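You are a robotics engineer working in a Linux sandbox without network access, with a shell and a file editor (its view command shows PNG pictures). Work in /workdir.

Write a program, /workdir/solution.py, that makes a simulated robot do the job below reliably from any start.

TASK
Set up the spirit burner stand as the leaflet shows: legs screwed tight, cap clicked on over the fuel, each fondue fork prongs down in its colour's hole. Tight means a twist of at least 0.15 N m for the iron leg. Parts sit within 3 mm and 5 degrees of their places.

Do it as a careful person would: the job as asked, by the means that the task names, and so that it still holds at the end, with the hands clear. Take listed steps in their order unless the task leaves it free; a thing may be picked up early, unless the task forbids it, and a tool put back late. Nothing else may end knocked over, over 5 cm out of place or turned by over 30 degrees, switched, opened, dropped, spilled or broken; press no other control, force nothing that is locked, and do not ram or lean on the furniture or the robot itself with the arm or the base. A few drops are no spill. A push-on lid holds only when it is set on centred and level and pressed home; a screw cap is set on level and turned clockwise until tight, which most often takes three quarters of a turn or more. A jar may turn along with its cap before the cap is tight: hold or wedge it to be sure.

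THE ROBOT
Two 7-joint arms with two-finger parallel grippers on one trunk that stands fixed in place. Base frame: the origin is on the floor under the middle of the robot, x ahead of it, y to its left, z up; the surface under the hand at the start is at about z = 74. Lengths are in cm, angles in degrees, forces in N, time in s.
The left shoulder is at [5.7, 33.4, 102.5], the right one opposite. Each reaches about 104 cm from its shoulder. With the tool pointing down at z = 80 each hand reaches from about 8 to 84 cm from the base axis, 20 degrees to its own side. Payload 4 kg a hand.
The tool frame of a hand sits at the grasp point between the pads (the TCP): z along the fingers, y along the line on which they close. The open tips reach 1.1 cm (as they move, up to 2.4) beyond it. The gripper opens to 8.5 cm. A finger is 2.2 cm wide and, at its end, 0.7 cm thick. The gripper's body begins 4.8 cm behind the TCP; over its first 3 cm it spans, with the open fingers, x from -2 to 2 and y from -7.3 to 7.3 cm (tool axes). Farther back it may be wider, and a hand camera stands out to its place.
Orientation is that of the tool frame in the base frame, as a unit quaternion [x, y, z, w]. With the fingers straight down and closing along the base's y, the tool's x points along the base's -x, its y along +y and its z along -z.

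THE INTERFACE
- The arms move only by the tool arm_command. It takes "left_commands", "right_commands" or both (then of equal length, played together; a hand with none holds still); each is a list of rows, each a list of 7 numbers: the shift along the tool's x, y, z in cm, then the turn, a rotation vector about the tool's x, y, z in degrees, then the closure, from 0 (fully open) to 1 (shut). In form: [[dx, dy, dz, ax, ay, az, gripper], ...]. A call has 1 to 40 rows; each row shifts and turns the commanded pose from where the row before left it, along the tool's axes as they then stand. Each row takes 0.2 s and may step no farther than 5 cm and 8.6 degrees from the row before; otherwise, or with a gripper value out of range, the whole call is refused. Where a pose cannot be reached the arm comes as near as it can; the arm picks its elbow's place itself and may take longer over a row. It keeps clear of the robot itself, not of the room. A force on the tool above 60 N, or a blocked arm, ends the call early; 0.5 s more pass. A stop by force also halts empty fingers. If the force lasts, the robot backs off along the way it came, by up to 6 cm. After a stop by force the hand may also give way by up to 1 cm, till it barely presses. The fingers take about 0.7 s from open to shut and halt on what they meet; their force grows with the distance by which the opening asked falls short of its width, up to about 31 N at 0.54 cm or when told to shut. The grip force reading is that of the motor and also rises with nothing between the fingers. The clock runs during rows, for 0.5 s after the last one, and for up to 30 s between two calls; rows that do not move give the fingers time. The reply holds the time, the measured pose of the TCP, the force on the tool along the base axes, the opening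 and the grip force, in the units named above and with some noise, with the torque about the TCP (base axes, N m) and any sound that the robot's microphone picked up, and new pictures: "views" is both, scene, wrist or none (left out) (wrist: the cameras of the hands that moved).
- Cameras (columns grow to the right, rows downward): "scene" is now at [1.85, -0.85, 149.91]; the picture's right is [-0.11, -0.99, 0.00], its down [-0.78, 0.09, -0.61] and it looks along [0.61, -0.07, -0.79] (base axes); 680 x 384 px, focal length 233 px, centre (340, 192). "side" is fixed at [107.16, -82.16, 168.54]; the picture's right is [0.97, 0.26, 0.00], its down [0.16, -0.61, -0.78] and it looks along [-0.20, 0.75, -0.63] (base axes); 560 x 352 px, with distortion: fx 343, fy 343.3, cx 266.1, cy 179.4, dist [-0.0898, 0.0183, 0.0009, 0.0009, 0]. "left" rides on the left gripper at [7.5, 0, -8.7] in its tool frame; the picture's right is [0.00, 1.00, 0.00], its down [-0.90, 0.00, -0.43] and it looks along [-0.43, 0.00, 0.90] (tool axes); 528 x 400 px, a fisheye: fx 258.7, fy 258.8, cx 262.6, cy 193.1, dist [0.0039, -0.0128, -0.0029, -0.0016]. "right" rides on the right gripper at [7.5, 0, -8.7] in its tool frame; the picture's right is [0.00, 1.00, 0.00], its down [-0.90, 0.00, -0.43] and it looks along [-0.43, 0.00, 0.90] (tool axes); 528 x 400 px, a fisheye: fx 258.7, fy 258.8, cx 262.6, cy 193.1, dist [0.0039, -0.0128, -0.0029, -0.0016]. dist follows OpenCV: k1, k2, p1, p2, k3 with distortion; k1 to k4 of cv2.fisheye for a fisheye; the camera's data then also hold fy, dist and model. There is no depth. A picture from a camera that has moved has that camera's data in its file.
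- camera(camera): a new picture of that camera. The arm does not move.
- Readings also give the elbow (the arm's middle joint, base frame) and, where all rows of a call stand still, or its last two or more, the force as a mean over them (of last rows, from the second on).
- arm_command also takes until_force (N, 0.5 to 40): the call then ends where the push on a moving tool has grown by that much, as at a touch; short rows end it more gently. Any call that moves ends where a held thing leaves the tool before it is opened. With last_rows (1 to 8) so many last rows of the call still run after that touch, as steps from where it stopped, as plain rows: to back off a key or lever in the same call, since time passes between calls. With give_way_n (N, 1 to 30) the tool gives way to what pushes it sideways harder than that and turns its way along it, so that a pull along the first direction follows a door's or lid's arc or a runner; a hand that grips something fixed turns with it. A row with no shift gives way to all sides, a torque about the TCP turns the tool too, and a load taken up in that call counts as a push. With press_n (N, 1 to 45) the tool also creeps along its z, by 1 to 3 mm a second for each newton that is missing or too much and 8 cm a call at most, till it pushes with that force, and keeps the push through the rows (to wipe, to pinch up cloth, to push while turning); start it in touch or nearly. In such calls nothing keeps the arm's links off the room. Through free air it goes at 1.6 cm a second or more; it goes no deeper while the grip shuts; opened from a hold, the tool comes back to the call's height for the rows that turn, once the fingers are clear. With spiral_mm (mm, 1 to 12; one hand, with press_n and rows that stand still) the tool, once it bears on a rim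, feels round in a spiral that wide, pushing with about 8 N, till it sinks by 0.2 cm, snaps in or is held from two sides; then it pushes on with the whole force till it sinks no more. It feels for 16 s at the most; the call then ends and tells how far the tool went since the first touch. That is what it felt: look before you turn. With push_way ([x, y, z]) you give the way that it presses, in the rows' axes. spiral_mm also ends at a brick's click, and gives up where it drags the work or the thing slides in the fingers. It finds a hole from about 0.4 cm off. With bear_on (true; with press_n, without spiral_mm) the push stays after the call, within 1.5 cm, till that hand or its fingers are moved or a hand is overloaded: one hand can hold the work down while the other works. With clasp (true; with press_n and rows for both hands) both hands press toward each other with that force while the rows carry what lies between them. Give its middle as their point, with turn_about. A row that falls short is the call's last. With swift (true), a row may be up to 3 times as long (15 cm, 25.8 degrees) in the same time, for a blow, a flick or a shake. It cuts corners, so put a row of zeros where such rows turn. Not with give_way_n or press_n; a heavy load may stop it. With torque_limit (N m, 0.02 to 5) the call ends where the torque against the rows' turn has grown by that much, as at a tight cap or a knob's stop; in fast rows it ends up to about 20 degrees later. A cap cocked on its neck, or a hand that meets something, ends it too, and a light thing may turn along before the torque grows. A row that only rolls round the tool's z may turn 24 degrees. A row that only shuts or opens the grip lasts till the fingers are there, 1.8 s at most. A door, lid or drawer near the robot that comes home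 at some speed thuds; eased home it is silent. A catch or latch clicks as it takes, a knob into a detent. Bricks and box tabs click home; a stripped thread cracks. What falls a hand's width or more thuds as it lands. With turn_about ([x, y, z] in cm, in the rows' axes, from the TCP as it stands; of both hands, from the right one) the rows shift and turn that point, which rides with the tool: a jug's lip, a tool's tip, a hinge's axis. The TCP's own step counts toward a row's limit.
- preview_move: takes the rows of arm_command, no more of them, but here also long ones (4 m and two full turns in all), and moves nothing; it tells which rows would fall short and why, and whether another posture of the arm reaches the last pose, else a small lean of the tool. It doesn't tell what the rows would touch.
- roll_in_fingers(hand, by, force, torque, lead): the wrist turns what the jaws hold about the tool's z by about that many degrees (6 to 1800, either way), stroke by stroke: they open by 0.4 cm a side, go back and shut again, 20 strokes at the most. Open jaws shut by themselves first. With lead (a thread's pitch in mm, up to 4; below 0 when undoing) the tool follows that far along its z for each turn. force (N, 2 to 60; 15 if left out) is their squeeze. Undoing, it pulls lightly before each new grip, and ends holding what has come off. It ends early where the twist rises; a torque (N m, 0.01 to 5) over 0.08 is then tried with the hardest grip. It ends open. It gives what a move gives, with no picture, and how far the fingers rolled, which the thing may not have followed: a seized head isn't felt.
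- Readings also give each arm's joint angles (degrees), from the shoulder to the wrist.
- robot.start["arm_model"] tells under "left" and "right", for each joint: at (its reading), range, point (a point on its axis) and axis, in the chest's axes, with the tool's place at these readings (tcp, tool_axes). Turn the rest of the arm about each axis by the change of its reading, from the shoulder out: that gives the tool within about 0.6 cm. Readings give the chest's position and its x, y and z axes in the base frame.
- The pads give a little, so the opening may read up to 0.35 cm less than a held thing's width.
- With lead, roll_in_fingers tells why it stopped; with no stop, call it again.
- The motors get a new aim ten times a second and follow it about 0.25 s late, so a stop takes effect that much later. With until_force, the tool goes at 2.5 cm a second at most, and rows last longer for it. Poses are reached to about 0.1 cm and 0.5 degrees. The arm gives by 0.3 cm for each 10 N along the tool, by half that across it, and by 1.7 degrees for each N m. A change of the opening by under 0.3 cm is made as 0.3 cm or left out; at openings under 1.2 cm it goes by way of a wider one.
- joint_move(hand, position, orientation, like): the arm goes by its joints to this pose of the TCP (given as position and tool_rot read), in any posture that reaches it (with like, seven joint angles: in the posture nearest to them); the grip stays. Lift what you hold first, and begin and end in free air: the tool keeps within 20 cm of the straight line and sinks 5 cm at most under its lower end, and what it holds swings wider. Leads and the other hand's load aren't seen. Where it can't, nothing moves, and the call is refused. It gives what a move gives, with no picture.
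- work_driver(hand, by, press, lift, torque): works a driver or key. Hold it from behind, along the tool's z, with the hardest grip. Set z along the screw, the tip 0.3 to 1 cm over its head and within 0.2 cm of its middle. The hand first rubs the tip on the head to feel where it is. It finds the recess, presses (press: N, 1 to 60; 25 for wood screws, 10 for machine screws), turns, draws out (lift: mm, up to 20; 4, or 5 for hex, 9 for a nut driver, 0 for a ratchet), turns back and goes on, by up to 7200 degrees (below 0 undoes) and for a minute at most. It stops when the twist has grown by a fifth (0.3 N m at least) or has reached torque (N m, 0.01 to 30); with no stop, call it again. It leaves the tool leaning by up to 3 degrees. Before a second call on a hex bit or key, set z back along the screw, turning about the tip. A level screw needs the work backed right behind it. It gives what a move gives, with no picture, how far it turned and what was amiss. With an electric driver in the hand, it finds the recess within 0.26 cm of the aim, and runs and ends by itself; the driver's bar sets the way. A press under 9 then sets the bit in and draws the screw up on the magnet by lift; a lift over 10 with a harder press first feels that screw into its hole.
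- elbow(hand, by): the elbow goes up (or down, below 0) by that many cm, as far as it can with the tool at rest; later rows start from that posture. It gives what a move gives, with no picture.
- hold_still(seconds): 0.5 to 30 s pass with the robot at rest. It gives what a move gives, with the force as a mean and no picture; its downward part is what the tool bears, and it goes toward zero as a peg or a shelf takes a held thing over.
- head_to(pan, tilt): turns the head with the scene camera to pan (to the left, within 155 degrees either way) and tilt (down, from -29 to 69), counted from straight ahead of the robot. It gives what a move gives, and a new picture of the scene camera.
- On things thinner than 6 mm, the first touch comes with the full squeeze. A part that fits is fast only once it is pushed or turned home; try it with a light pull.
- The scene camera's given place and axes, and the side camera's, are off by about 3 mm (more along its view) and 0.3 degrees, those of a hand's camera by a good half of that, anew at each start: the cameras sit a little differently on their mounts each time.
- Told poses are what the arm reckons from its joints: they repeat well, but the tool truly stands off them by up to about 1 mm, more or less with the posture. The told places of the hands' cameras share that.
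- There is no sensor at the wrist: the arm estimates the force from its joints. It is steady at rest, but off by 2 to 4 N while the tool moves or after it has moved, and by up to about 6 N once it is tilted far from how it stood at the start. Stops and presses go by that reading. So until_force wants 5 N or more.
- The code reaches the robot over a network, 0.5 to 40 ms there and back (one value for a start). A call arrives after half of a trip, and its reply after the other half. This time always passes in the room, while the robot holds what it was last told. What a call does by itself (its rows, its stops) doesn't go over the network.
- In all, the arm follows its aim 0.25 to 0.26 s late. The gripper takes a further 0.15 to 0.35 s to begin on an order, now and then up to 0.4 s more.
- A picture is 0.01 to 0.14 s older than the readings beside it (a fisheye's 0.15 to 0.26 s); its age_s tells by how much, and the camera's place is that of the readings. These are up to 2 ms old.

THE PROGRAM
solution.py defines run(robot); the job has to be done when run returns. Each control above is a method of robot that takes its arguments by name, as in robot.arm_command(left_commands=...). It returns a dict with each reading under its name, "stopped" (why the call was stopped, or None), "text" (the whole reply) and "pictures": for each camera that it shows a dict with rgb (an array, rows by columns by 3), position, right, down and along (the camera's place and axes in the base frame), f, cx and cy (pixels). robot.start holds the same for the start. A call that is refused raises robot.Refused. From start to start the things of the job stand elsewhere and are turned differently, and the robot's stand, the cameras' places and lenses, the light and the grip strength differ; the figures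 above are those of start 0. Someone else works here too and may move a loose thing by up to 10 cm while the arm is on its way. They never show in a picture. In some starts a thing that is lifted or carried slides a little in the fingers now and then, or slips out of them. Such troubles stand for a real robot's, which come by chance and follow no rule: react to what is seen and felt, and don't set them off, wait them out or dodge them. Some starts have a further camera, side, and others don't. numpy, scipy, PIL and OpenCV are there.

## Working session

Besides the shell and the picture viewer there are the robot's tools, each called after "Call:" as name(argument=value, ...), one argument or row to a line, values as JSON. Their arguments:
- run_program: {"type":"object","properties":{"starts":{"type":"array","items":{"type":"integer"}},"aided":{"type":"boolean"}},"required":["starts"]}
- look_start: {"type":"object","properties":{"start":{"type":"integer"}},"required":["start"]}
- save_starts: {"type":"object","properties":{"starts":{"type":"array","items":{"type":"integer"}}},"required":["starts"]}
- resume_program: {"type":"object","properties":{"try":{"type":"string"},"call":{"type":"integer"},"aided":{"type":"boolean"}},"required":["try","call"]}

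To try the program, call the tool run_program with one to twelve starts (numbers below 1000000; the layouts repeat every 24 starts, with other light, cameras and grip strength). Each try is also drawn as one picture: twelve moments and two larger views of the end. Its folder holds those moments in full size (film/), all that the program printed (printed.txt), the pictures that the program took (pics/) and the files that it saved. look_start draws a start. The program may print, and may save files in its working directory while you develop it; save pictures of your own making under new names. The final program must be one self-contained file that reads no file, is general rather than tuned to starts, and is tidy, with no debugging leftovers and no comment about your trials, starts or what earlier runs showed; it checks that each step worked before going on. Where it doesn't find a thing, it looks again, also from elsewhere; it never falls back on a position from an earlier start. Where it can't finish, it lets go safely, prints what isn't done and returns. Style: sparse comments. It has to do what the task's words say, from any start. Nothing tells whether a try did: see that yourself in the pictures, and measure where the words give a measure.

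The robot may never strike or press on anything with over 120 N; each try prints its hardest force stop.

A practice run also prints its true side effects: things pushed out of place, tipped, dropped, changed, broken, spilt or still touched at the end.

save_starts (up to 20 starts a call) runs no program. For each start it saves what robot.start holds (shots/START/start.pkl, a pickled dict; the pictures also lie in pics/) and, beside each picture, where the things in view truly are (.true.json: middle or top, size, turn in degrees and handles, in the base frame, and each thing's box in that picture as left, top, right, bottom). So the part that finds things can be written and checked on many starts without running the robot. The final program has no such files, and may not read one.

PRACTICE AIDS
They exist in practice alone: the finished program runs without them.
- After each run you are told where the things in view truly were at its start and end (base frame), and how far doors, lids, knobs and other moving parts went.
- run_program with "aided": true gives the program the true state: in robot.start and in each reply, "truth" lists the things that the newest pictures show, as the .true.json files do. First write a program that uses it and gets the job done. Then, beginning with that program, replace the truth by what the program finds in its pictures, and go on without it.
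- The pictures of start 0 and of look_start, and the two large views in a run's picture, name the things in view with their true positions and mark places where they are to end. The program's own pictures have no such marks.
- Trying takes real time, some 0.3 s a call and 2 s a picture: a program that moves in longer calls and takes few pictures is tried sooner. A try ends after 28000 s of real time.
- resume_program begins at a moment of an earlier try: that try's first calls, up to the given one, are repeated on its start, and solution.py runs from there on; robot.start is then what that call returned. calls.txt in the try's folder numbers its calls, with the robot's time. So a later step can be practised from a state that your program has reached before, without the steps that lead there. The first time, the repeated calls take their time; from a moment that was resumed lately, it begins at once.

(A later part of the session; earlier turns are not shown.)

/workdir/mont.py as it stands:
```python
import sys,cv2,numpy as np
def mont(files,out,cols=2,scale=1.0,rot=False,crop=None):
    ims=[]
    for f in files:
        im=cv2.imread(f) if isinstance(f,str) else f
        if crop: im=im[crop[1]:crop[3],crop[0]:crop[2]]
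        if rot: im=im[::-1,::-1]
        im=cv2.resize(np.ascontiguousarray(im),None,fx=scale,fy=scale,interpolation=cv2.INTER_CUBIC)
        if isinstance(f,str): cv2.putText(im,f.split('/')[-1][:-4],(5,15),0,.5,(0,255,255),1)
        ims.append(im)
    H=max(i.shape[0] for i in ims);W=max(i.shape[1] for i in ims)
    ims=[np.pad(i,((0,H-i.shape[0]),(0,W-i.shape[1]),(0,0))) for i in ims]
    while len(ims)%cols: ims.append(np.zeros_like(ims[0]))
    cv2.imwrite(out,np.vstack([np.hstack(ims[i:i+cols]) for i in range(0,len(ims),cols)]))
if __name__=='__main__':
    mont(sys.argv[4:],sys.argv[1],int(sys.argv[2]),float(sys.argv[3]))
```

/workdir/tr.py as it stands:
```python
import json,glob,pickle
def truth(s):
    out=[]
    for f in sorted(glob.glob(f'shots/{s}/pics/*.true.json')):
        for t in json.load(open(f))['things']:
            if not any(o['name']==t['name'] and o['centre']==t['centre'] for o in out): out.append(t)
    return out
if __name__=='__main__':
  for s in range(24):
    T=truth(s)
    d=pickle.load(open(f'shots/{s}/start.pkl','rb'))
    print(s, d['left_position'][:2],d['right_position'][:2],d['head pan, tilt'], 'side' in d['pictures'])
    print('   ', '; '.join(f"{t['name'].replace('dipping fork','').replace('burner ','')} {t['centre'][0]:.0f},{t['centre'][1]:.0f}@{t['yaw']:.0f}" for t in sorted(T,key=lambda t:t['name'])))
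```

View /workdir/runs/067_start251/film.png

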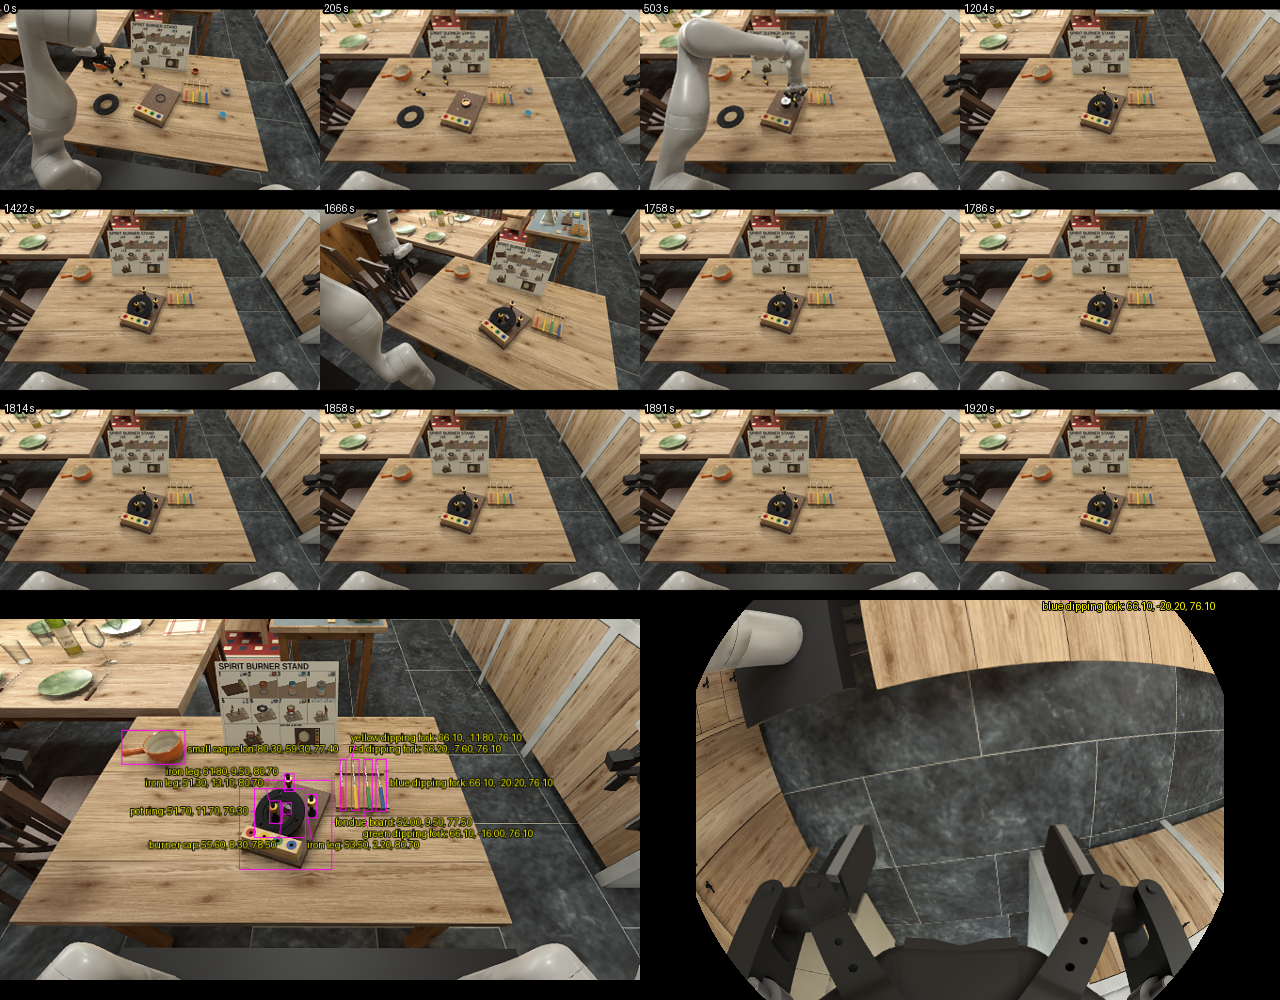

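```bash
cd /workdir && sed -n 330,605p src/e_parts.py
```

```text
        handle = np.concatenate([segment(root + 0.98 * out, end + 1.19 * out, out, ORANGE, 0.3)
                                 for out in (aside, -aside)])
        rim = circle(6.4, 6.18, ORANGE, count=90)
        return np.r_[circle(5.92, 6.18, vec(-0.6, 0.5, 0.5), count=90), unhidden(handle, eye, self.solids[:1]),
                     rim[(facing(rim, eye) < -0.05) & (rim[:, 0] < 6)]]

    def handle_in(self, pose, painted):
        """The turn, from the pose's, at which the handle's paint shows, or None; a small turn is favoured."""
        pixels = painted.view.project(pose @ self.sweep)
        orange = painted.shown("orange", pixels) * painted.view.sees(pixels)
        orange = ndimage.grey_closing(orange, (1, 11), mode="wrap").mean(0)
        inside = ndimage.uniform_filter1d(orange, 11, mode="wrap")
        plain = inside - np.maximum(np.roll(inside, 16), np.roll(inside, -16))
        plain[np.arange(-8, 9)] += 0.17
        near = np.argmax(plain) + np.arange(-10, 11)
        return wrap(np.average(near, weights=orange[near % 360])) if plain.max() > 0.42 else None

    def has_handle(self, pose, painted, on_trust):
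        """Whether the handle shows in its place; on trust it may be out of sight."""
        yaw, view = self.handle_in(pose, painted), painted.view
        if yaw is None:
            return on_trust and not view.sees(view.project(pose @ self.sweep[:, [-4, 4]])).all()
        return abs(yaw) < 8

    def grasps(self, pose, fine):
        """On the rim, best with the handle in the camera's sight."""
        found = []
        for way, side, tilt in itertools.product(range(60, 301, 15), (1, -1), (0, 12, -12, 24, -24)):
            tool = pinch(pose @ (6.15 * heading(way)), pose.yaw + way + 90 * side, tilt, self.width, pose.p[2] + 3.8)
            found.append((tool, abs(tilt) / (10 if fine else 30) + (0 if 50 < side * wrap(way) < 125 else 1.5)))
        return found


class Leg(Part):
    solids = (drum(1.24, 0, 1.2), drum(0.56, 1.2, 5), drum(1.25, 5, 6.85), drum(0.7, 6.85, 8.5), drum(0.3, 8.5, 9.4))
    shape = Lathe((1.24, 0), (1.24, 0.95), (0.555, 1.57), (0.555, 4.98), (1.05, 4.98), (1.24, 5.2), (1.24, 6.6),
                  (1.0, 6.85), (0.555, 6.85), (0.7, 8.48), (0.31, 8.48), (0.31, 9.18), (0.1, 9.4))
    width, gape, collar, pivot, slant = 2.48, 4.8, 5.95, 4.7 * UP, 30
    looks = [Look([patch("brass", around(0.6, collar, 4))],
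                  [patch("iron", lattice([0], [-0.7, 0, 0.7], [0.6])), patch("iron", lattice([0], [0], [2, 3, 4.1, 8])),
                   patch("ground", np.r_[lattice([0], [-2, 2], [2.6, 3.8, 9]), lattice([0], [0], [-1.8, 10.8])])],
                  lying([0, 0, TABLE + 1.25], 0), (0, 0, collar)),
             Look([patch("brass", around(1, 6.4, 8)), patch("iron", around(0.8, 0.8, 6)),
                   patch("iron", lattice([0], [0], [2, 3, 4, 8, 8.7])), patch("ground", around(3.2, 0, 12))])]
    glint = Look([patch("brass", np.r_[around(1, 0), around(0.5, 0, 6)])], stance=flat([0, 0, TABLE + 4]), step=0.4)

    def outline(self, eye):
        edges, behind = self.shape.outline(eye, DARK)
        brass, on_brass = (np.abs(z - 5.92) < 0.95 for z in (edges[:, 2], behind))
        edges[brass, 9:] = np.tile([0.2, 0, -1], 3)
        return edges[(behind < 0) | on_brass & ~brass]

    def spun(self, pose):
        return pose.about(pose @ (self.collar * UP), turn(UP, 180))

    def laid(self, spot):
        return [lying(spot + 1.25 * UP - 5 * heading(yaw), yaw) @ flat([0, 0, 0], roll)
                for yaw in range(0, 360, 30) for roll in (0, 24, -24)]

    def holds(self, pose, fine):
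        """A lying leg can also be taken by its stem, with the hand leaning across it."""
        if fine or pose.z[2] > 0.7:
            return super().holds(pose, fine)
        pose = self.levelled(pose)
        stem, grasps = pose @ (3.3 * UP), []
        for roll, tilt, side in itertools.product((0, 14, -14, 21, -21, 27, -27, 31, -31), (0, 18, -18), (0, 180)):
            R = turn(pose.z, roll) @ tool_axes(bearing(pose.z) + side, tilt)
            beyond = (1.1 - np.abs(R[2, :2]) @ [1.1, 1.8]) / -R[2, 2]
            if beyond > -0.05:
                grasps.append((Pose(stem, R).back(finger_tip(1.1) - beyond), 1 + (roll / 15) ** 2 + abs(tilt) / 9))
        return [*super().holds(pose, fine), Hold(pose, 1.1, 2.1, grasps)]

    def grasps(self, pose, fine):
        collar = pose @ (self.collar * UP)
        if pose.z[2] > 0.7:
            return [(Pose(collar, tool_axes(yaw, tilt)).back(1.4), abs(tilt) / 30)
                    for yaw in range(0, 360, 15) for tilt in ((0,) if fine else (0, 15, -15, 30, -30, 45, -45))]
        return lying_grasps(collar, bearing(pose.z), self.width, 1.1, fine)


class Fork(Part):
    """Its origin is between the points of the prongs, its z runs to the handle."""
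    handle = Solid([-0.55, -0.55, 13], [0.55, 0.55, 22], bevel=0.1)
    solids = (handle, Solid([-0.2, -0.4, 0], [0.2, 0.4, 13]))
    width, gape, play, tolerance = 1.1, 3.0, 1.1, 2.5
    pivot, sliding = 17.5 * UP, vec(0.06, 0.1, 0.8, 0.5, 0.5, 0.5)

    def __init__(self, colour):
        super().__init__(colour + " fork")
        self.colour, self.has_fallen = colour, False
        beside = np.r_[lattice([0], [-1.5, 1.5], [14, 17.5, 21]), lattice([0], [0], [23.2])]
        self.looks = [Look([patch(colour, [0, 0, 17.5])],
                           [patch(colour, lattice([0], [0], np.linspace(13.4, 21.6, 9))), patch("ground", beside)],
                           lying([0, 0, TABLE + 0.55], 0), self.pivot, 180, 6, 0.5)]

    def outline(self, eye):
        shaft = unhidden(wire(2.8 * UP, 12.6 * UP, 0.42, eye), eye, [self.handle])
        handle = self.handle.outline(eye, TINTS[self.colour], 0.25)
        ends = handle[np.abs(handle[:, 5]) < 0.5]
        return np.r_[handle, ends, ends, shaft]

    def spun(self, pose, degrees=180):
        return pose.about(pose @ self.pivot, turn(pose.R[:, 0], degrees))

    def shaft(self, pose, view):
        """How plainly a shaft shows at about its place."""
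        def along(trial):
            line = wire(3 * UP, 12 * UP, 0.42, trial.inverse() @ view.pose.p)
            *_, fall, seen = edge_profiles(view, line, trial, 2)
            return np.median(fall[seen], 0).max() if seen.sum() > 9 else 0

        return max(along(self.spun(pose, off)) for off in range(-6, 7))

    def turned_right(self, pose, view):
        """The lying pose or its reverse: as the fork is known to point or, if it is not, as its steel shows."""
        def plain(trial):
            # A seam in the table passes for a shaft, but not for prongs.
            return np.tanh(10 * self.shaft(trial, view)) + max(self.prongs(trial, view)[1], 0.25)

        known = self.sure and not self.stands
        return max((pose, self.spun(pose)), key=lambda trial: trial.z @ self.pose.z if known else plain(trial))

    def in_view(self, pose, view):
        return view.sees(view.project(pose @ [[0, 0, -0.3], [0, 0, 2.3]])).all()

    def is_reversed(self, pose, view):
        return self.in_view(pose, view) and self.prongs(pose, view)[1] + 3 * self.shaft(pose, view) < 0.5

    def prongs(self, pose, view):
        """The point, in the fork's frame, between the points of the prongs as they show, and how plainly they do.

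        Where they do not, as when one hides the other, the line of the steel tells how far aside they are.
        """
        ys, zs = np.arange(-30, 31) * 0.025, np.arange(-120, 220) * 0.05
        pixels = view.project(pose @ lattice([0], ys, zs)).reshape(len(ys), len(zs), 2)
        strip = ndimage.gaussian_filter(view.sample(view.rgb, pixels), (1, 1.5, 0))

        def contrast(odd, colour):
            return np.tanh(10 * np.maximum(odd, 0) / (colour.mean(2) + 25)) * view.sees(pixels[30])

        def mean(shown, first, last):
            return np.mean([np.roll(shown, -k, 1) for k in range(first, last)], 0)

        def peak(likely):
            near = np.exp(30 * (likely - likely.max()))
            return ndimage.center_of_mass(near * (near > 0.1))

        left, middle, right, gap = strip[:-18], strip[9:-9], strip[18:], strip[24:37]
        lines = contrast(np.minimum(norm(middle - left), norm(middle - right)) - norm(left - right) / 3, middle)
        pair = (np.sqrt(lines[3:16] * lines[27:40]) + lines[3:16] + lines[27:40]) / 3
        ends = mean(pair, -2, 10) - mean(pair, -14, -2) + mean(pair, 34, 46) - mean(pair, 49, 61)
        crotch = contrast(norm(mean(gap, 43, 46) - mean(gap, 47, 50)) / 4, gap)
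        score = mean(pair, -2, 46) + 0.3 * ends + 0.2 * crotch
        i, j = peak(score - 0.8 * np.tanh((zs / 1.5) ** 2))
        plain, steel = score[round(i), round(j)], lines[:, (zs > 0) & (zs < 6)].mean(1)
        if plain > 0.9:
            return vec(0, ys[24] + 0.025 * i, zs[0] + 0.05 * j), plain
        return Y * (ys[9] + 0.025 * peak(steel)[0]) * (steel.max() > 0.5), plain

    def trued(self, pose, view, pads):
        """The pose swung about the pads so that the prongs lie where they show."""
        if not self.in_view(pose, view):
            return pose
        seen, _ = self.prongs(pose, view)
        eye, arm = view.pose.p, pose.p - pads.p
        ray = unit(pose @ seen - eye)
        nearest = eye + ray * (ray @ (pads.p - eye)) - pads.p
        return pose.about(pads.p, align(arm, nearest + ray * np.sqrt(max(arm @ arm - nearest @ nearest, 0))))

    @property
    def stands(self):
        return self.pose.z[2] > 0.7

    @property
    def lean(self):
        return between(self.pose.z, UP)

    @property
    def slant(self):
        return 35 if self.stands else 8

    def dropped(self):
        self.sure, self.has_fallen = False, True

    def laid(self, spot):
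        return [lying(spot + 0.55 * UP - 13 * heading(yaw), yaw) for yaw in range(0, 360, 30)]

    def stood(self, spot):
        return []

    def upright_hold(self, pose):
        """Best from above at the handle's end, which jolts the rack least; it may be caught across its corners."""
        ways = (20.2, 0, 0), (15.8, 45, 1.5), (20.2, 22, 2.5), (20.2, -22, 2.5), (20.2, 45, 3.5), (20.2, -45, 3.5)
        grasps = [(Pose(pose @ (along * UP), tool_axes(pose.yaw + side, tilt)).back(1.7), cost + (side % 180 > 0))
                  for along, tilt, cost in ways for side in range(0, 360, 90)]
        return Hold(pose, 1.25, self.gape, grasps)

    def narrow_hold(self, pose, width, gape, places, rolls):
        """With barely open fingers; a hand that leans across the fork stays higher, to clear what it lies on."""
        grasps, yaw = [], bearing(pose.z)
        for along, aside, roll in itertools.product(places, (0, 0.2, -0.2), rolls):
            point = pose @ (along * UP) + aside * heading(yaw + 90) - 0.42 * UP
            rise = (gape / 2 + 0.7) * np.sin(np.radians(abs(roll))) * UP
            grasps += [(pinch(point, yaw + side, tilt, width, point[2]).about(point, turn(pose.z, roll)) + rise,
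                        3 + 4 * abs(aside) + (roll / 10) ** 2)
                       for tilt in (0, 20, -20, 40, -40) for side in (0, 180)]
        return Hold(pose, width, gape, grasps)

    def holds(self, pose, fine):
        """Where it has fallen close beside something, there may still be room at its handle or its shaft."""
        if pose.z[2] > 0.7:
            return [self.upright_hold(self.levelled(pose))]
        ways = (self.width, 1.8, (14.2, 19, 21), (0, 12, -12, 20, -20)), (0.36, 1.25, (11.3, 8.5, 6, 3.8), (0,))
        narrow = [self.narrow_hold(self.levelled(pose), *way) for way in ways if self.has_fallen and not fine]
        return super().holds(pose, fine) + narrow

    def grasps(self, pose, fine):
        """A fine one leans toward the prongs, so that they stay in the camera's sight."""
        point, yaw = pose @ (15.8 * UP), bearing(pose.z)
        if fine:
            floor = max(point[2] - 1.1, TABLE + 0.1)
            return [(pinch(point, yaw, -tilt, self.width, floor), abs(tilt - 45) / 15) for tilt in (50, 45, 40)]
        return [(pinch(point, yaw + side, tilt, self.width, point[2] - 0.42), abs(tilt) / 30)
                for tilt in range(-45, 46, 15) for side in (0, 180)]


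class World:
    def __init__(self):
        self.board, self.leaflet, self.rest = Board("board"), Leaflet("leaflet"), Rest("fork rest")
        self.cup, self.tin, self.cap = Cup("burner cup"), Tin("fuel tin"), Cap("burner cap")
        self.legs = [Leg(f"leg {number}") for number in (1, 2, 3)]
        self.ring, self.pot = Ring("pot ring"), Pot("caquelon")
        self.forks = [Fork(colour) for colour in Board.holes]
        self.parts = [self.cup, self.tin, self.cap, *self.legs, self.ring, self.pot, *self.forks]
        self.things = [self.board, self.leaflet, self.rest, *self.parts]
        self.low, self.high = vec(14, -90), vec(112, 90)
        self.cluttered = []

    def known(self, skip=()):
        return [thing for thing in self.things if thing.pose is not None and thing not in skip]

    def put(self, thing, pose):
        """Sets a thing's pose; the fitted parts go along with the board."""
        thing.pose = pose
        if thing.home is not None:
            thing.home = self.board.pose.inverse() @ pose
        for part in self.parts:
            if thing is self.board and part.home is not None:
                part.pose = pose @ part.home

    def on_table(self, points, margin):
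        """Whether each set of points lies that far within the table's edges."""
        return ((points[..., :2] > self.low + margin) & (points[..., :2] < self.high - margin)).all((-1, -2))

    def room(self, points, radii, skip=(), most=4.0):
        """The gap between each set of spheres and the things, up to most."""
        shape = points.shape[:-1]
        points, radii = points.reshape(-1, 3), np.broadcast_to(radii, shape).ravel()
        gap = np.full(len(points), most)
        low = np.flatnonzero(points[:, 2] - radii < TABLE + 28 + most)
        points, radii = points[low], radii[low]
        if self.leaflet.pose is None and self.leaflet not in skip:
            # Until it is found, the leaflet may stand anywhere.
            gap[low] = np.minimum(most, points[:, 2] - radii - TABLE - self.leaflet.skin[:, 2].max())
        for thing in self.known(skip):
            near = np.flatnonzero(((points - thing.centre) ** 2).sum(1) < (thing.radius + radii + most) ** 2)
            for solid in set(thing.solids) - set(skip) if len(near) else ():
                gap[low[near]] = np.minimum(gap[low[near]], solid.distance(thing.pose, points[near]) - radii[near])
        return gap.reshape(shape).min(-1)

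    def in_sight(self, points, eye, skip=()):
        seen = np.ones(len(points), bool)
        for thing in self.known([self.rest, *skip]):
            for solid in thing.solids:
                seen &= ~solid.crossing(thing.pose, points, eye)[0]
        return seen
```

```bash
cd /workdir && cat src/g_arm.py src/d_solid.py; grep -n "class Fit" -A95 src/c_view.py
```

```text
class Slipped(Failed):
    pass


class Link:
    """The robot, with its newest readings."""

    def __init__(self, robot):
        self.robot, self.readings, self.sounds = robot, dict(robot.start), []

    def call(self, control, **arguments):
        try:
            reply = getattr(self.robot, control)(**arguments)
        except self.robot.Refused as refusal:
            raise Failed(f"{control} was refused: {refusal}") from None
        self.readings.update(reply)
        if reply.get("heard"):
            self.sounds.append(str(reply["heard"]))
        return reply


GRIPPER_LINES = np.array([
    ((0.7, -4.26, 1.04), (-0.4, -4.26, 1.04), Y), ((-1.01, -4.26, 0.16), (-1.02, -4.26, -2.05), Y),
    ((0.86, -5.48, -0.26), (0.78, -5.54, -1.92), -Y), ((1.27, -7.28, -4.52), (1.23, -7.09, -6.33), -Y),
    ((1.93, -2.75, -5.18), (1.97, -2.27, -5.74), Y), ((1.92, -3.51, -6.04), (1.9, -2.88, -6.79), -Y),
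    ((-1.08, -6.04, -5.06), (-1.1, -5.87, -6.39), Y), ((1.36, -1.31, -5.07), (1.36, -0.79, -5.07), UP),
    ((1.35, -0.53, -5.12), (1.39, -0.13, -5.25), UP)])
GRIPPER_EDGES = np.concatenate([segment(a, b, outward, DARK, norm(a - b) / 5.5)
                                for a, b, outward in np.r_[GRIPPER_LINES, GRIPPER_LINES * [1, -1, 1]]])


class Arm:
    def __init__(self, hand, link, world):
        start = link.readings
        chest = Pose(start["chest position"], np.array(start["chest axes"]).T)
        self.hand, self.link, self.world = hand, link, world
        self.planner = Planner(hand, Kinematics(start["arm_model"][hand], chest), world)
        self.other, self.load = None, None
        self.closure = 1 - min(self.opening / 8.5, 1)
        self.mount, self.own_views = MOUNT, []
        self.rng = np.random.default_rng(1)

    def read(self, name):
        return np.array(self.link.readings[f"{self.hand}_{name}"], float)

    @property
    def pose(self):
        return Pose(self.read("position"), Rotation.from_quat(self.read("tool_rot")).as_matrix())

    @property
    def joints(self):
        return self.read("joint angles")

    @property
    def opening(self):
        return float(self.read("opening"))

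    @property
    def is_parked(self):
        return joint_distance(self.joints, self.planner.parked) < 15

    def spheres(self, joints=None):
        points, radii, _, _ = self.planner.links((self.joints if joints is None else joints)[None])
        return np.c_[points[0], radii]

    def call(self, control, **arguments):
        reply = self.link.call(control, **arguments)
        if self.load and not self.load.fast:
            part = self.load.part
            if self.opening < 0.6 * self.load.hold.width - 0.1:
                self.load = None
                part.dropped()
                raise Slipped(f"the {part.name} slipped out of the fingers")
            part.pose = self.pose @ self.load.in_tool
        return reply

    def rows(self, rows, **options):
        rows = [[*map(float, row), float(self.closure)] for row in rows]
        for first in range(0, len(rows), 40):
            reply = self.call("arm_command", **{f"{self.hand}_commands": rows[first:first + 40]}, **options)
            if reply["stopped"]:
                break
        return reply

    def line(self, goal, step=2.0, **options):
        """Moves straight; tells whether it was stopped on the way."""
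        start = self.pose
        twist, shift = start.twist_to(goal), goal.p - start.p
        count = int(max(norm(shift) / step, norm(twist) / 6)) + 1
        rows = [[*start.toward(goal, i / count).R.T @ shift / count, *twist / count] for i in range(count)]
        return bool(self.rows(rows, **options)["stopped"])

    def settle(self, goal):
        """Works off what the last move left over; tells whether the tool bears on something."""
        free = self.read("force")
        for _ in range(4):
            if norm(goal.p - self.pose.p) < 0.025 and norm(self.pose.twist_to(goal)) < 0.15:
                break
            self.line(goal)
            if norm(self.read("force") - free) > 9:
                return True
        return False

    def grip(self, opening):
        self.closure = float(np.clip(1 - opening / 8.5, 0, 1))
        self.rows(np.zeros((2, 6)))

    def release(self, opening):
        self.load = None
        self.grip(opening)

    def travel(self, goal, planned=()):
        """Goes to these joint angles by a free way; where a swing fails, by another."""
        for attempt in range(4):
            if joint_distance(self.joints, goal) < 0.3:
                return
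            roadmap = Roadmap(self.planner, self.joints, goal, self.opening, self.load, self.other.spheres())
            way, planned = roadmap.route(self.rng, planned), ()
            try:
                if not way:
                    raise Failed(f"the {self.hand} arm finds no free way")
                for stop in way:
                    for q in np.linspace(self.joints, stop, attempt + 2)[1:]:
                        self.swing(q)
                return
            except Failed as trouble:
                if isinstance(trouble, Slipped) or attempt == 3:
                    raise

    def swing(self, q):
        pose = self.planner.pose(q)
        reply = self.call("joint_move", hand=self.hand, position=pose.p.tolist(), like=q.tolist(),
                          orientation=Rotation.from_matrix(pose.R).as_quat().tolist())
        if reply["stopped"]:
            raise Failed(f"the {self.hand} arm was stopped: {reply['stopped']}")

    def park(self):
        if not self.is_parked:
            self.travel(self.planner.parked)

    def look(self):
        self.call("hold_still", seconds=0.5)
        picture = self.call("camera", camera=self.hand)["pictures"][self.hand]
        if self.opening > 8.45 and len(self.own_views) < 8:
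            self.calibrate(picture)
        return View(picture, self.mount, self.opening)

    def calibrate(self, picture):
        """Finds how the camera sits on the hand from the open gripper's outline."""
        view = View(picture)
        view.pose = MOUNT
        self.own_views.append(view)
        slack = [0.25, 0.25, 0.3, 0.2, 0.2, 0.2]
        fit = Fit(self.own_views, lambda eye: GRIPPER_EDGES, HERE, slack, (18, 10, 5, 3, 2), HERE)
        if fit.score > 0.5:
            self.mount = fit.pose.inverse() @ MOUNT


class Solid:
    """A box, or an upright drum, in the frame of its thing."""

    def __init__(self, low, high, drum=False, bevel=0.0, R=np.eye(3)):
        low, high = np.array(low, float), np.array(high, float)
        self.frame = Pose(R @ (low + high) / 2, R)
        self.half, self.drum, self.bevel = (high - low) / 2, drum, bevel

    def distance(self, pose, points):
        q = np.abs((pose @ self.frame).inverse() @ points)
        if self.drum:
            q = np.stack([np.hypot(q[..., 0], q[..., 1]), q[..., 2]], -1) - self.half[1:]
        else:
            q = q - self.half
        return norm(np.maximum(q, 0)) + np.minimum(q.max(-1), 0)

    def crossing(self, pose, points, eye):
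        """Whether the line from the eye meets it before, and behind, each point."""
        local = (pose @ self.frame).inverse()
        a = local @ points
        d = unit(local @ eye - a) + 1e-9
        ends = np.sort([(-self.half - a) / d, (self.half - a) / d], 0)
        if self.drum:
            A, B = (d[:, :2] ** 2).sum(1), (a * d)[:, :2].sum(1)
            root = np.sqrt(np.maximum(B * B - A * ((a[:, :2] ** 2).sum(1) - self.half[0] ** 2), 0))
            ends[:, :, :2] = np.array([(-B - root) / A, (-B + root) / A])[..., None]
        enter, leave = ends[0].max(1), ends[1].min(1)
        met = leave > enter + 0.02
        return met & (leave > 0.15), met & (enter < -0.15)

    def skin(self):
        """Points on its edges, 2 cm apart at the most."""
        steps = [np.linspace(-h, h, int(h) + 2) for h in self.half]
        if self.drum:
            ring = self.half[0] * heading(np.linspace(0, 360, int(3 * self.half[0]) + 4, endpoint=False))
            return self.frame @ np.concatenate([ring + z * UP for z in steps[2]])
        grid = np.array(list(itertools.product(*steps)))
        return self.frame @ grid[np.isclose(np.abs(grid), self.half).sum(1) >= 2]

    def outline(self, eye, tone, spacing=0.3):
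        eye, core = self.frame.inverse() @ eye, self.half - self.bevel
        corners, lines = [], []
        if self.drum:
            out = heading(np.linspace(0, 360, int(2 * np.pi * core[0] / spacing) + 8, endpoint=False))
            corners = [(out * core[0] + end * core[2], np.cross(UP, out), out, end) for end in (UP, -UP)]
            if norm(eye[:2]) > self.half[0]:
                spread = np.degrees(np.arccos(self.half[0] / norm(eye[:2])))
                for side in heading(bearing(eye) + vec(spread, -spread)):
                    middle, rise = side * self.half[0], UP * max(core[2] - 0.15, 0)
                    lines.append(segment(middle - rise, middle + rise + 1e-3 * UP, side, tone, spacing))
        else:
            for axis, s, t in itertools.product(range(3), (1, -1), (1, -1)):
                along, a, b = np.roll(np.eye(3), -axis, 0) * [[1], [s], [t]]
                steps = np.linspace(-1, 1, int(2 * core[axis] / spacing) + 3)[1:-1, None]
                corners.append(((a + b + steps * along) * core, along, a, b))
        for points, along, a, b in corners:
            to_a, to_b = (((eye - points) * n).sum(1, keepdims=True) for n in (a, b))
            out = unit(np.abs(to_b) * a + np.abs(to_a) * b)
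            lines.append(edge(points + self.bevel * out, along, out, tone)[(to_a * to_b < 0)[:, 0]])
        return moved(np.concatenate(lines), self.frame)


def drum(radius, bottom, top, centre=(0, 0)):
    x, y = centre
    return Solid([x - radius, y - radius, bottom], [x + radius, y + radius, top], True)


HERE = Pose([0, 0, 0])


def unhidden(edges, eye, solids):
    for solid in solids:
        edges = edges[~solid.crossing(HERE, edges[:, :3], eye)[0]]
    return edges


class Lathe:
    """A turned shape: rows of radius and height from the foot upward."""

    def __init__(self, *profile):
        self.profile = np.array([(0, profile[0][1]), *profile, (0, profile[-1][1])], float)

    def first_met(self, points, ways):
        """The height at which each ray first runs into the shape, or -1."""
        track = points[:, None] + np.linspace(0.12, 10, 100)[:, None] * ways[:, None]
        radii = np.interp(track[..., 2], self.profile[:, 1], self.profile[:, 0], 0, 0)
        inside = norm(track[..., :2]) < radii - 0.02
        return np.where(inside.any(1), track[np.arange(len(track)), inside.argmax(1), 2], -1)

    def outline(self, eye, tone, spacing=0.2):
        """Its visible outline, and the height of what lies behind each edge."""
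        lines, slopes = [], unit(np.diff(self.profile, axis=0))
        for (r, z), (next_r, next_z), (dr, dz) in zip(self.profile, self.profile[1:], slopes):
            cosine = (r + dr / dz * (eye[2] - z)) / norm(eye[:2]) if dz > 0 else 1
            for side in heading(bearing(eye) + np.degrees(np.arccos(cosine)) * vec(1, -1)) if abs(cosine) < 1 else ():
                low, high = side * r + z * UP, side * next_r + next_z * UP
                lines.append(segment(low, high, side * dz - dr * UP, tone, spacing)[1:-1])
        for (r, z), below, above in zip(self.profile[1:], slopes, slopes[1:]):
            rim = circle(r, z, tone, count=int(2 * np.pi * r / spacing) + 8)
            a, b = (rim[:, 6:9] * dz - dr * UP for dr, dz in (below, above))
            to_a, to_b = (((eye - rim[:, :3]) * n).sum(1, keepdims=True) for n in (a, b))
            rim[:, 6:9] = unit(np.abs(to_b) * a + np.abs(to_a) * b)
            lines.append(rim[(to_a * to_b < 0)[:, 0] & (below[0] * above[1] > below[1] * above[0])])
        edges = np.concatenate(lines)
        ways = unit(eye - edges[:, :3])
        seen = self.first_met(edges[:, :3], ways) < 0
        return edges[seen], self.first_met(edges[seen, :3], -ways[seen])
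167:class Fit:
168-    """Moves a model until its edges lie on those in the views.
169-
170-    Slack is the spread allowed in the frame, fringe that of the pixels by which all edges show too far out.
171-    """
172-
173-    def __init__(self, views, outline, pose, slack, reaches, frame, in_sight=None, fringe=0.2):
174-        spread = np.maximum(np.r_[slack, fringe], 1e-5)
175-        x = np.zeros(7)
176-        self.pose = pose
177-        for reach in reaches:
178-            rows = [self.measure(view, outline, pose, x, frame, reach, in_sight) for view in views]
179-            J, miss, weight = (np.concatenate(part) for part in zip(*rows))
180-            self.count = len(miss)
181-            if self.count < 12:
182-                self.score = 0.0
183-                return
184-            step = np.zeros(7)
185-            for scale in np.geomspace(max(reach / 2, 0.6), max(reach / 6, 0.45), 7):
186-                w = weight / (1 + ((miss - J @ step) / scale) ** 2) ** 2
187-                H = J.T @ (J * w[:, None]) + np.diag(spread ** -2.0)
188-                step = np.linalg.solve(H, J.T @ (w * miss) - x / spread ** 2)
189-            x = x + step
190-            found = (np.abs(miss - J @ step) < 1.0) & (weight > 0.15)
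191-            self.pose, self.score = nudged(pose, x, frame), found.mean()
192-
193-    @property
194-    def matched(self):
195-        return self.score * self.count
196-
197-    @property
198-    def merit(self):
199-        """The edges found less those missed."""
200-        return 2 * self.matched - self.count
201-
202-    @staticmethod
203-    def measure(view, outline, start, x, frame, reach, in_sight):
204-        pose = nudged(start, x, frame)
205-        edges = outline(pose.inverse() @ view.pose.p)
206-        pixels, normal, steps, fall, seen = edge_profiles(view, edges, pose, reach)
207-        if in_sight is not None:
208-            seen &= in_sight(pose @ edges[:, :3], view.pose.p)
209-        peaks = np.where((fall[:, 1:-1] >= fall[:, :-2]) & (fall[:, 1:-1] > fall[:, 2:]), fall[:, 1:-1], 0)
210-        best = 1 + np.argmax(peaks / (1 + (steps[1:-1] / reach) ** 2), 1)
211-        row = np.arange(len(edges))
212-        a, b, c = fall[row, best - 1], fall[row, best], fall[row, best + 1]
213-        miss = steps[best] + np.clip(0.25 * (a - c) / np.minimum(a - 2 * b + c, -1e-9), -0.3, 0.3) - x[6]
214-        strength = np.maximum(peaks[row, best - 1], 0)
215-        J = [((view.project(nudged(start, x + 0.01 * d, frame) @ edges[:, :3]) - pixels) * normal).sum(1) * 100
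216-             for d in np.eye(7)[:6]]
217-        weight = strength ** 2 / (strength ** 2 + 0.1 ** 2)
218-        return np.c_[np.array(J).T, np.ones(len(edges))][seen], miss[seen], weight[seen]
```

```bash
cd /workdir && cat runs/067_start251/printed.txt | head -30; cat runs/067_start254/printed.txt | head -30; awk '{t=$0; if (match(t,/[0-9]+\.[0-9]+ s/)) {print}}' runs/067_start251/calls.txt | head -3; head -3 runs/067_start251/calls.txt | cut -c1-200; cat vw.py
```

```text
188 s: the burner cup slipped out of the fingers
1174 s: the pot ring slipped out of the fingers
1732 s: no way is found to bring the pot ring to its place
1749 s: no way is found to bring the pot ring to its place
1764 s: no way is found to bring the pot ring to its place
1778 s: no way is found to bring the pot ring to its place
1791 s: no way is found to bring the pot ring to its place
1806 s: no way is found to bring the pot ring to its place
1820 s: no way is found to bring the pot ring to its place
1834 s: no way is found to bring the pot ring to its place
1849 s: no way is found to bring the pot ring to its place
1865 s: no way is found to bring the pot ring to its place
1881 s: no way is found to bring the pot ring to its place
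1897 s: no way is found to bring the pot ring to its place
1912 s: no way is found to bring the pot ring to its place
Not done: fit the pot ring; fit the caquelon; fit the red fork; fit the yellow fork; fit the green fork; fit the blue fork; check the stand
601 s: the board is not where it was
the leg 2 met something on the way down
1214 s: the pot ring slipped out of the fingers
1829 s: the pot ring is not where it was
2603 s: the pot ring is nowhere to be seen
3054 s: the pot ring is not where it was
3122 s: the pot ring is not where it was
3178 s: the pot ring has moved
3207 s: the pot ring is not where it was
3265 s: the pot ring is not where it was
3326 s: the pot ring is not where it was
3388 s: the pot ring is not where it was
3464 s: the pot ring is not where it was
3962 s: no way is found to bring the pot ring to its place
4703 s: the pot ring is nowhere to be seen
5540 s: the pot ring is nowhere to be seen
Not done: fit the pot ring; fit the caquelon; fit the red fork; fit the yellow fork; fit the green fork; fit the blue fork; check the stand
1 1.4 s arm_command
2 2.4 s hold_still
3 2.4 s camera
1 1.4 s arm_command
2 2.4 s hold_still
3 2.4 s camera
from lib import *
def records(run):
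    f=open(sorted(glob.glob(f'/workdir/runs/{run}*'))[0]+'/views.pkl','rb');img=None;out=[]
    while True:
        try: r=pickle.load(f)
        except EOFError: return out
        if r['png'] is not None: img=r['png']
        r['png']=img;out.append(r)
def view_of(r,mask=True):
    v=View.__new__(View);v.rgb=cv2.imdecode(r['png'],1).astype(np.float32);v.pose=Pose(*r['cam']);v.tool=Pose(*r['tool']);v.focal,v.centre,v.lens=r['lens'];v.free=cv2.imdecode(r['free'],0);return v
def world_of(r):
    w=World()
    for t in w.things:
        if t.name in r['world']: t.pose=Pose(*r['world'][t.name]);t.sure=True
    return w,[t for t in w.things if t.name==r['name']][0]
def draw(v,pose,edges,found,label,px=480,full=False,gain=1.3):
    E=pose@edges[:,:3];found=np.zeros(len(E),bool) if found is None or len(found)!=len(E) else found
    P=v.project(E) if len(E) else np.array([[264,200.]]);c=(P.min(0)+P.max(0))/2;r=int(np.ptp(P,axis=0).max()/2*1.15+14)
    if full or r>170: c,r=(264,264),264
    S=max(1,round(px/2/r));im=show(v,[],S,gain)
    cs,_=cv2.findContours(cv2.resize(v.free,None,fx=S,fy=S,interpolation=cv2.INTER_NEAREST),cv2.RETR_LIST,cv2.CHAIN_APPROX_NONE);cv2.drawContours(im,cs,-1,(255,120,0),1)
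    for u,k in zip(P,found): x,y=np.round((u+.5)*S-1).astype(int);cv2.rectangle(im,(x,y),(x+1,y+1),(0,255,0) if k else (0,0,255),-1)
    im=np.pad(im,((300*S,)*2,(300*S,)*2,(0,0)));x,y=((np.array(c)-r+300)*S).astype(int);im=cv2.resize(im[y:y+2*r*S,x:x+2*r*S],(px,px),interpolation=cv2.INTER_AREA)
    cv2.putText(im,label,(4,16),0,.5,(0,255,255),1);return im
if __name__=='__main__':
    R=records(sys.argv[1]);ims=[]
    for a in sys.argv[2:]:
        full=a.endswith('f');n,_,name=a.rstrip('f').partition(':')
        rs=[r for r in R if r['n']==int(n) and name in r['name']]
        r=rs[-1] if name else rs[0]
        ims.append(draw(view_of(r),Pose(*r['pose']),r['edges'],r['found'],f"{r['n']} {r['name']} {r['score']:.2f}",480 if len(sys.argv)>5 else 640,full))
    mont(ims,'v/a.png',min(4,len(ims)))
```

```bash
cd /workdir && awk '$2>1140 && $2<1300' runs/067_start251/calls.txt | tr '\n' ';' | cut -c1-2500; echo; ls runs/067_start251/pics | grep png | awk -F_ '$1>=420 && $1<=640' | tr '\n' ' ' | cut -c1-1500; echo; awk '$2>1190 && $2<1300' runs/067_start254/calls.txt | tr '\n' ';' | cut -c1-2000; cat lib.py | head -60; cat dev_log.py
```

```text
531 1140.4 s hold_still;532 1140.4 s camera;533 1142.8 s joint_move;534 1145.7 s joint_move;535 1146.7 s head_to;536 1146.7 s camera;537 1148.5 s arm_command;538 1151.0 s joint_move;539 1152.0 s hold_still;540 1152.0 s camera;541 1154.4 s arm_command;542 1155.4 s hold_still;543 1155.5 s camera;544 1157.5 s arm_command;545 1158.5 s hold_still;546 1158.5 s camera;547 1159.3 s arm_command;548 1160.1 s arm_command;549 1160.8 s arm_command;550 1161.5 s arm_command;551 1163.6 s arm_command;552 1165.1 s arm_command;553 1166.2 s hold_still;554 1166.2 s camera;555 1168.9 s joint_move;556 1171.7 s joint_move;557 1173.5 s joint_move;558 1175.1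 s arm_command;559 1177.6 s arm_command;560 1180.8 s joint_move;561 1184.9 s joint_move;562 1185.9 s head_to;563 1186.0 s camera;564 1187.9 s arm_command;565 1190.5 s joint_move;566 1191.5 s hold_still;567 1191.5 s camera;568 1195.8 s joint_move;569 1196.8 s hold_still;570 1196.8 s camera;571 1201.2 s joint_move;572 1203.3 s joint_move;573 1204.3 s head_to;574 1204.4 s camera;575 1208.9 s joint_move;576 1212.8 s joint_move;577 1213.8 s hold_still;578 1213.8 s camera;579 1218.9 s joint_move;580 1222.2 s joint_move;581 1223.2 s hold_still;582 1223.2 s camera;583 1231.0 s joint_move;584 1238.1 s joint_move;585 1239.4 s head_to;586 1239.5 s camera;587 1243.2 s joint_move;588 1246.5 s joint_move;589 1248.8 s joint_move;590 1249.9 s hold_still;591 1249.9 s camera;592 1257.6 s joint_move;593 1262.6 s joint_move;594 1263.6 s hold_still;595 1263.7 s camera;596 1268.9 s joint_move;597 1271.0 s joint_move;598 1273.4 s joint_move;599 1275.0 s head_to;600 1275.1 s camera;601 1276.8 s arm_command;602 1280.0 s joint_move;603 1282.5 s joint_move;604 1283.5 s hold_still;605 1283.5 s camera;606 1286.0 s joint_move;607 1287.0 s hold_still;608 1287.1 s camera;609 1290.7 s joint_move;610 1293.5 s joint_move;611 1295.3 s joint_move;612 1296.3 s hold_still;613 1296.3 s camera;614 1299.1 s joint_move;

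420_scene.png 425_left.png 428_left.png 431_left.png 439_left.png 444_left.png 455_left.png 460_left.png 463_left.png 466_left.png 474_left.png 478_left.png 481_left.png 490_left.png 499_left.png 502_scene.png 503_scene.png 508_left.png 511_left.png 514_left.png 522_left.png 528_left.png 538_left.png 544_left.png 547_left.png 550_left.png 558_left.png 562_left.png 565_left.png 573_left.png 582_left.png 585_scene.png 586_scene.png 590_left.png 593_left.png 596_left.png 604_left.png 612_scene.png 613_scene.png 617_left.png 620_left.png 623_scene.png 624_scene.png 628_left.png 632_left.png 635_scene.png 636_scene.png 

588 1190.7 s arm_command;589 1191.4 s arm_command;590 1193.0 s arm_command;591 1210.1 s arm_command;592 1211.0 s arm_command;593 1212.0 s hold_still;594 1212.0 s camera;595 1213.5 s arm_command;596 1214.5 s hold_still;597 1215.9 s arm_command;598 1218.4 s arm_command;599 1220.6 s joint_move;600 1223.3 s joint_move;601 1224.3 s head_to;602 1224.3 s camera;603 1226.2 s arm_command;604 1229.1 s joint_move;605 1230.1 s hold_still;606 1230.1 s camera;607 1234.6 s joint_move;608 1235.6 s hold_still;609 1235.6 s camera;610 1240.1 s joint_move;611 1242.4 s joint_move;612 1243.4 s head_to;613 1243.4 s camera;614 1245.8 s joint_move;615 1247.7 s joint_move;616 1248.7 s hold_still;617 1248.7 s camera;618 1254.5 s joint_move;619 1255.5 s hold_still;620 1255.5 s camera;621 1261.4 s joint_move;622 1263.7 s joint_move;623 1265.0 s head_to;624 1265.0 s camera;625 1267.5 s joint_move;626 1269.3 s joint_move;627 1270.9 s joint_move;628 1271.9 s hold_still;629 1271.9 s camera;630 1278.9 s joint_move;631 1281.0 s joint_move;632 1283.1 s joint_move;633 1284.1 s hold_still;634 1284.2 s camera;635 1290.8 s joint_move;636 1294.1 s joint_move;637 1295.7 s head_to;638 1295.7 s camera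;639 1298.7 s joint_move;640 1299.7 s hold_still;641 1299.7 s camera;
import glob,pickle,json,time,sys,os
for _f in sorted(glob.glob('/workdir/src/[a-y]_*.py')): exec(compile(open(_f).read(),_f,'exec'))
np.set_printoptions(precision=3,suppress=True,linewidth=170)
from mont import mont
from tr import truth
def start(s): return pickle.load(open(f'/workdir/shots/{s}/start.pkl','rb'))
def loadpic(f):
    d=json.load(open(f[:-4]+'.json')); d={k:(np.array(v,float) if isinstance(v,list) else v) for k,v in d.items()}
    d['rgb']=cv2.imread(f)[:,:,::-1].copy(); return d
def show(view,pts=(),S=2,gain=1.0,crop=None,cols=((0,0,255),(0,255,0),(255,0,0),(255,0,255))):
    im=(255*(np.clip(view.rgb,0,255)/255)**(1/gain)).astype(np.uint8)[:,:,::-1]
    im=cv2.resize(im,None,fx=S,fy=S,interpolation=cv2.INTER_CUBIC)
    for k,P in enumerate(pts):
        for u in (view.project(P) if np.shape(P)[-1]==3 else np.array(P)):
            x,y=np.round((u+.5)*S-.5).astype(int)
            if 0<=x<im.shape[1]-1 and 0<=y<im.shape[0]-1: im[y:y+(2 if S>2 else 1),x:x+(2 if S>2 else 1)]=cols[k%4]
    if crop is not None:
        c,r=crop;x,y=np.clip(np.array(c)-r,0,None).astype(int)*S;im=im[y:y+2*r*S,x:x+2*r*S]
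    return im
def true_pose(t):
    c=np.array(t['centre'],float);n=t['name'];yaw=t['yaw']
    if n=='fondue board': return flat(at_height(c,t['foot_top_z'][0]),yaw)@Pose([-3.75,0,0])
    if 'dipping' in n:
        if t['tilt']>45: return lying(c+11*heading(yaw+90),yaw-90)
        return flat(c-11*UP,yaw)
    if n=='iron leg':
        if t['tilt']>45: return lying(c-4.7*heading(yaw),yaw)
        return flat(c-4.7*UP,yaw)
    if n=='fork rest': return flat(at_height(c,74),yaw+90)
    if 'leaflet' in n: return flat(at_height(c,74),yaw-90)@Pose([9.65,0,0])
    p=flat(c-t['size'][2]/2*UP,yaw)
    return p@Pose([-3.45,0,0]) if 'caquelon' in n else p
def fill(w,T):
    legs=iter(w.legs)
    for t in T:
        n=t['name']
        o={'fondue board':w.board,'burner cup':w.cup,'fuel tin':w.tin,'burner cap':w.cap,'pot ring':w.ring,'small caquelon':w.pot,'fork rest':w.rest}.get(n)
        if 'leaflet' in n:o=w.leaflet
        if n=='iron leg':o=next(legs)
        if 'dipping' in n:o=[f for f in w.forks if n.startswith(f.colour)][0]
        if o is not None:o.pose=true_pose(t)
    return w


import pickle, sys, time, traceback
np.set_printoptions(precision=2, suppress=True, linewidth=200)
LOG = open("log.txt", "w", buffering=1)
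STATE = {}
def log(*a):
    print(f"[{STATE['link'].readings['clock']:.0f}s c{STATE.get('n', 0)}]", *a, file=LOG)
def wrap_method(cls, name, after=None, before=None):
    old = getattr(cls, name)
    def new(self, *a, **k):
        if before: before(self, *a, **k)
        r = old(self, *a, **k)
        if after: after(self, r, *a, **k)
        return r
    setattr(cls, name, new)
def _call(self, r, control, **k):
    STATE["n"] = STATE.get("n", 0) + 1
    if control == "camera": STATE["pic"] = STATE["n"]
    if r.get("heard"): log("  heard", r["heard"], control)
    if r["stopped"] and "until_force" not in k: log("  stopped", control, r["stopped"])
    if "spiral_mm" in k: log("  spiral", [l for l in r["text"].split("\n") if "touch" in l or "sank" in l or "stopped" in l])
    if control == "camera" and "truth" in r: STATE["truth"] = r["truth"]
    if r["stopped"] and "left the tool" in r["stopped"]: STATE["watch"] = [a.load.part.name for a in STATE["job"].arms if a.load]
    if STATE.get("watch") and k.get("camera") == "scene" and "truth" in r:
        log("  LANDED", [(t["name"], t["centre"], t["tilt"]) for t in r["truth"] if STATE["watch"][0].split()[0 if "fork" in STATE["watch"][0] or "leg" in STATE["watch"][0] else -1] in t["name"]]); STATE["watch"] = None
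    if control == "roll_in_fingers":
        log("  roll", r[k["hand"] + "_position"], [l for l in r["text"].split("\n") if not l.startswith(("left", "right", "chest", "head p", "clock", "truth"))][:6])
wrap_method(Link, "call", _call)
_swing = Arm.swing
def swing(self, q):
    try: return _swing(self, q)
    except Failed as e:
        log("  SWING", e, self.joints, q, self.pose.p, self.planner.pose(q).p); raise
Arm.swing = swing
def _fit(self, f, thing, views, pose, slack, reaches, frame=None, skip=()):
    if frame is not None and slack[3] != 3 or skip:
        log("    fit", thing.name, "hand" if frame is not None else "aim", f"{f.score:.2f}/{f.count}", f.pose @ thing.pivot - pose @ thing.pivot, f"{norm(pose.twist_to(f.pose)):.1f}deg")
        keep(thing, views[-1], f, "fit")
wrap_method(Sight, "fit", _fit)
KEEP = open("views.pkl", "wb")
def keep(thing, v, f, kind):
    pickle.dump(dict(n=STATE["pic"], name=thing.name, kind=kind, cam=(v.pose.p, v.pose.R), tool=(v.tool.p, v.tool.R), pose=(f.pose.p, f.pose.R),
                     edges=thing.outline(f.pose.inverse() @ v.pose.p)[:, :3].astype(np.float32), found=None, score=f.score, truth=STATE.get("truth"), free=cv2.imencode(".png", v.free)[1],
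                     png=cv2.imencode(".png", v.rgb.astype(np.uint8))[1] if STATE.get("kept") != STATE["pic"] else None,
                     lens=(v.focal, v.centre, v.lens), world={t.name: (t.pose.p, t.pose.R) for t in STATE["job"].world.known()}), KEEP)
    STATE["kept"] = STATE["pic"]; KEEP.flush()
for _n in ("leaning", "nearby"): wrap_method(Sight, _n, lambda s, r, *a: setattr(s, "last", r))
def _loc0(self, thing, view, reach=13): STATE["was"] = thing.pose
def _loc(self, ok, thing, view, reach=13):
    f = self.last
    log("  locate", thing.name, ok, f"{f.score:.2f}/{f.count}", "at", f.pose @ thing.pivot, "by", f.pose @ thing.pivot - STATE["was"] @ thing.pivot, f"{norm(STATE['was'].twist_to(f.pose)):.1f}deg")
    keep(thing, view, f, "locate")
wrap_method(Sight, "locate", _loc, _loc0)
wrap_method(Sight, "survey", lambda s, r, v, *a, **k: log("survey unsure:", [(t.name, (t.pose @ t.pivot)[:2].round().tolist()) for t in s.world.things if not t.sure and t.pose is not None and isinstance(t, (Part, Board))], "missing:", [t.name for t in s.world.things if t.pose is None]))
wrap_method(Sight, "leaflet_in", lambda s, r, v: log("leaflet", round(r[0], 2), r[1].p[:2], round(r[1].yaw)))
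wrap_method(Handler, "grasp", lambda s, r, part, plan: log("  grasped", plan.arm.opening), lambda s, part, plan: log("grasp", part.name, plan.arm.hand, f"cost {plan.cost:.1f} tilt {between((part.pose @ plan.grip).z, -UP):.0f}", "to", plan.goal.p))
wrap_method(Handler, "lower", lambda s, r, arm, pose, entry: log(f"  LOWERED {arm.load.part.name} {r:.2f}", "off", (arm.load.part.pose.p - pose.p)[:2], "F", arm.read("force")))
wrap_method(Job, "fasten", lambda s, r, step: log("DONE", step.part.name, step.part.home.p, f"{step.part.home.yaw:.1f} lean {between(step.part.home.z, UP):.1f}"))
def _print(*a):
    log("!!", *a); _p(*a)
    e = sys.exc_info()[1]
    if e is not None and not isinstance(e, Failed): log(traceback.format_exc()); _p("BUG", traceback.format_exc()[-500:])
_p, print_ = print, _print
def run(robot):
    if RESUME: robot.start.setdefault("arm_model", RESUME["model"])
    job = STATE["job"] = Job(robot); STATE["link"] = job.link
    job.steps = job.steps[:STEPS]
    globals()["print"] = lambda *a, **k: _p(*a, **k) if k else _print(*a)
    t = time.process_time()
    if RESUME:
        for th in job.world.things:
            if th.name in RESUME["world"]: th.pose, th.sure = Pose(*map(np.array, RESUME["world"][th.name])), True
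        done = RESUME["done"]
        for st in job.steps[:done]: st.part.home = job.world.board.pose.inverse() @ st.part.pose
        job.steps = job.steps[done:]
        STATE["n"] = 0; job.link.readings["arm_model"] = RESUME["model"]
    try: job.run()
    except Exception: print(traceback.format_exc()[-1200:])
    _p(f"end {job.link.readings['clock']:.0f} s, cpu {time.process_time() - t:.0f} s, calls {STATE['n']}")
```

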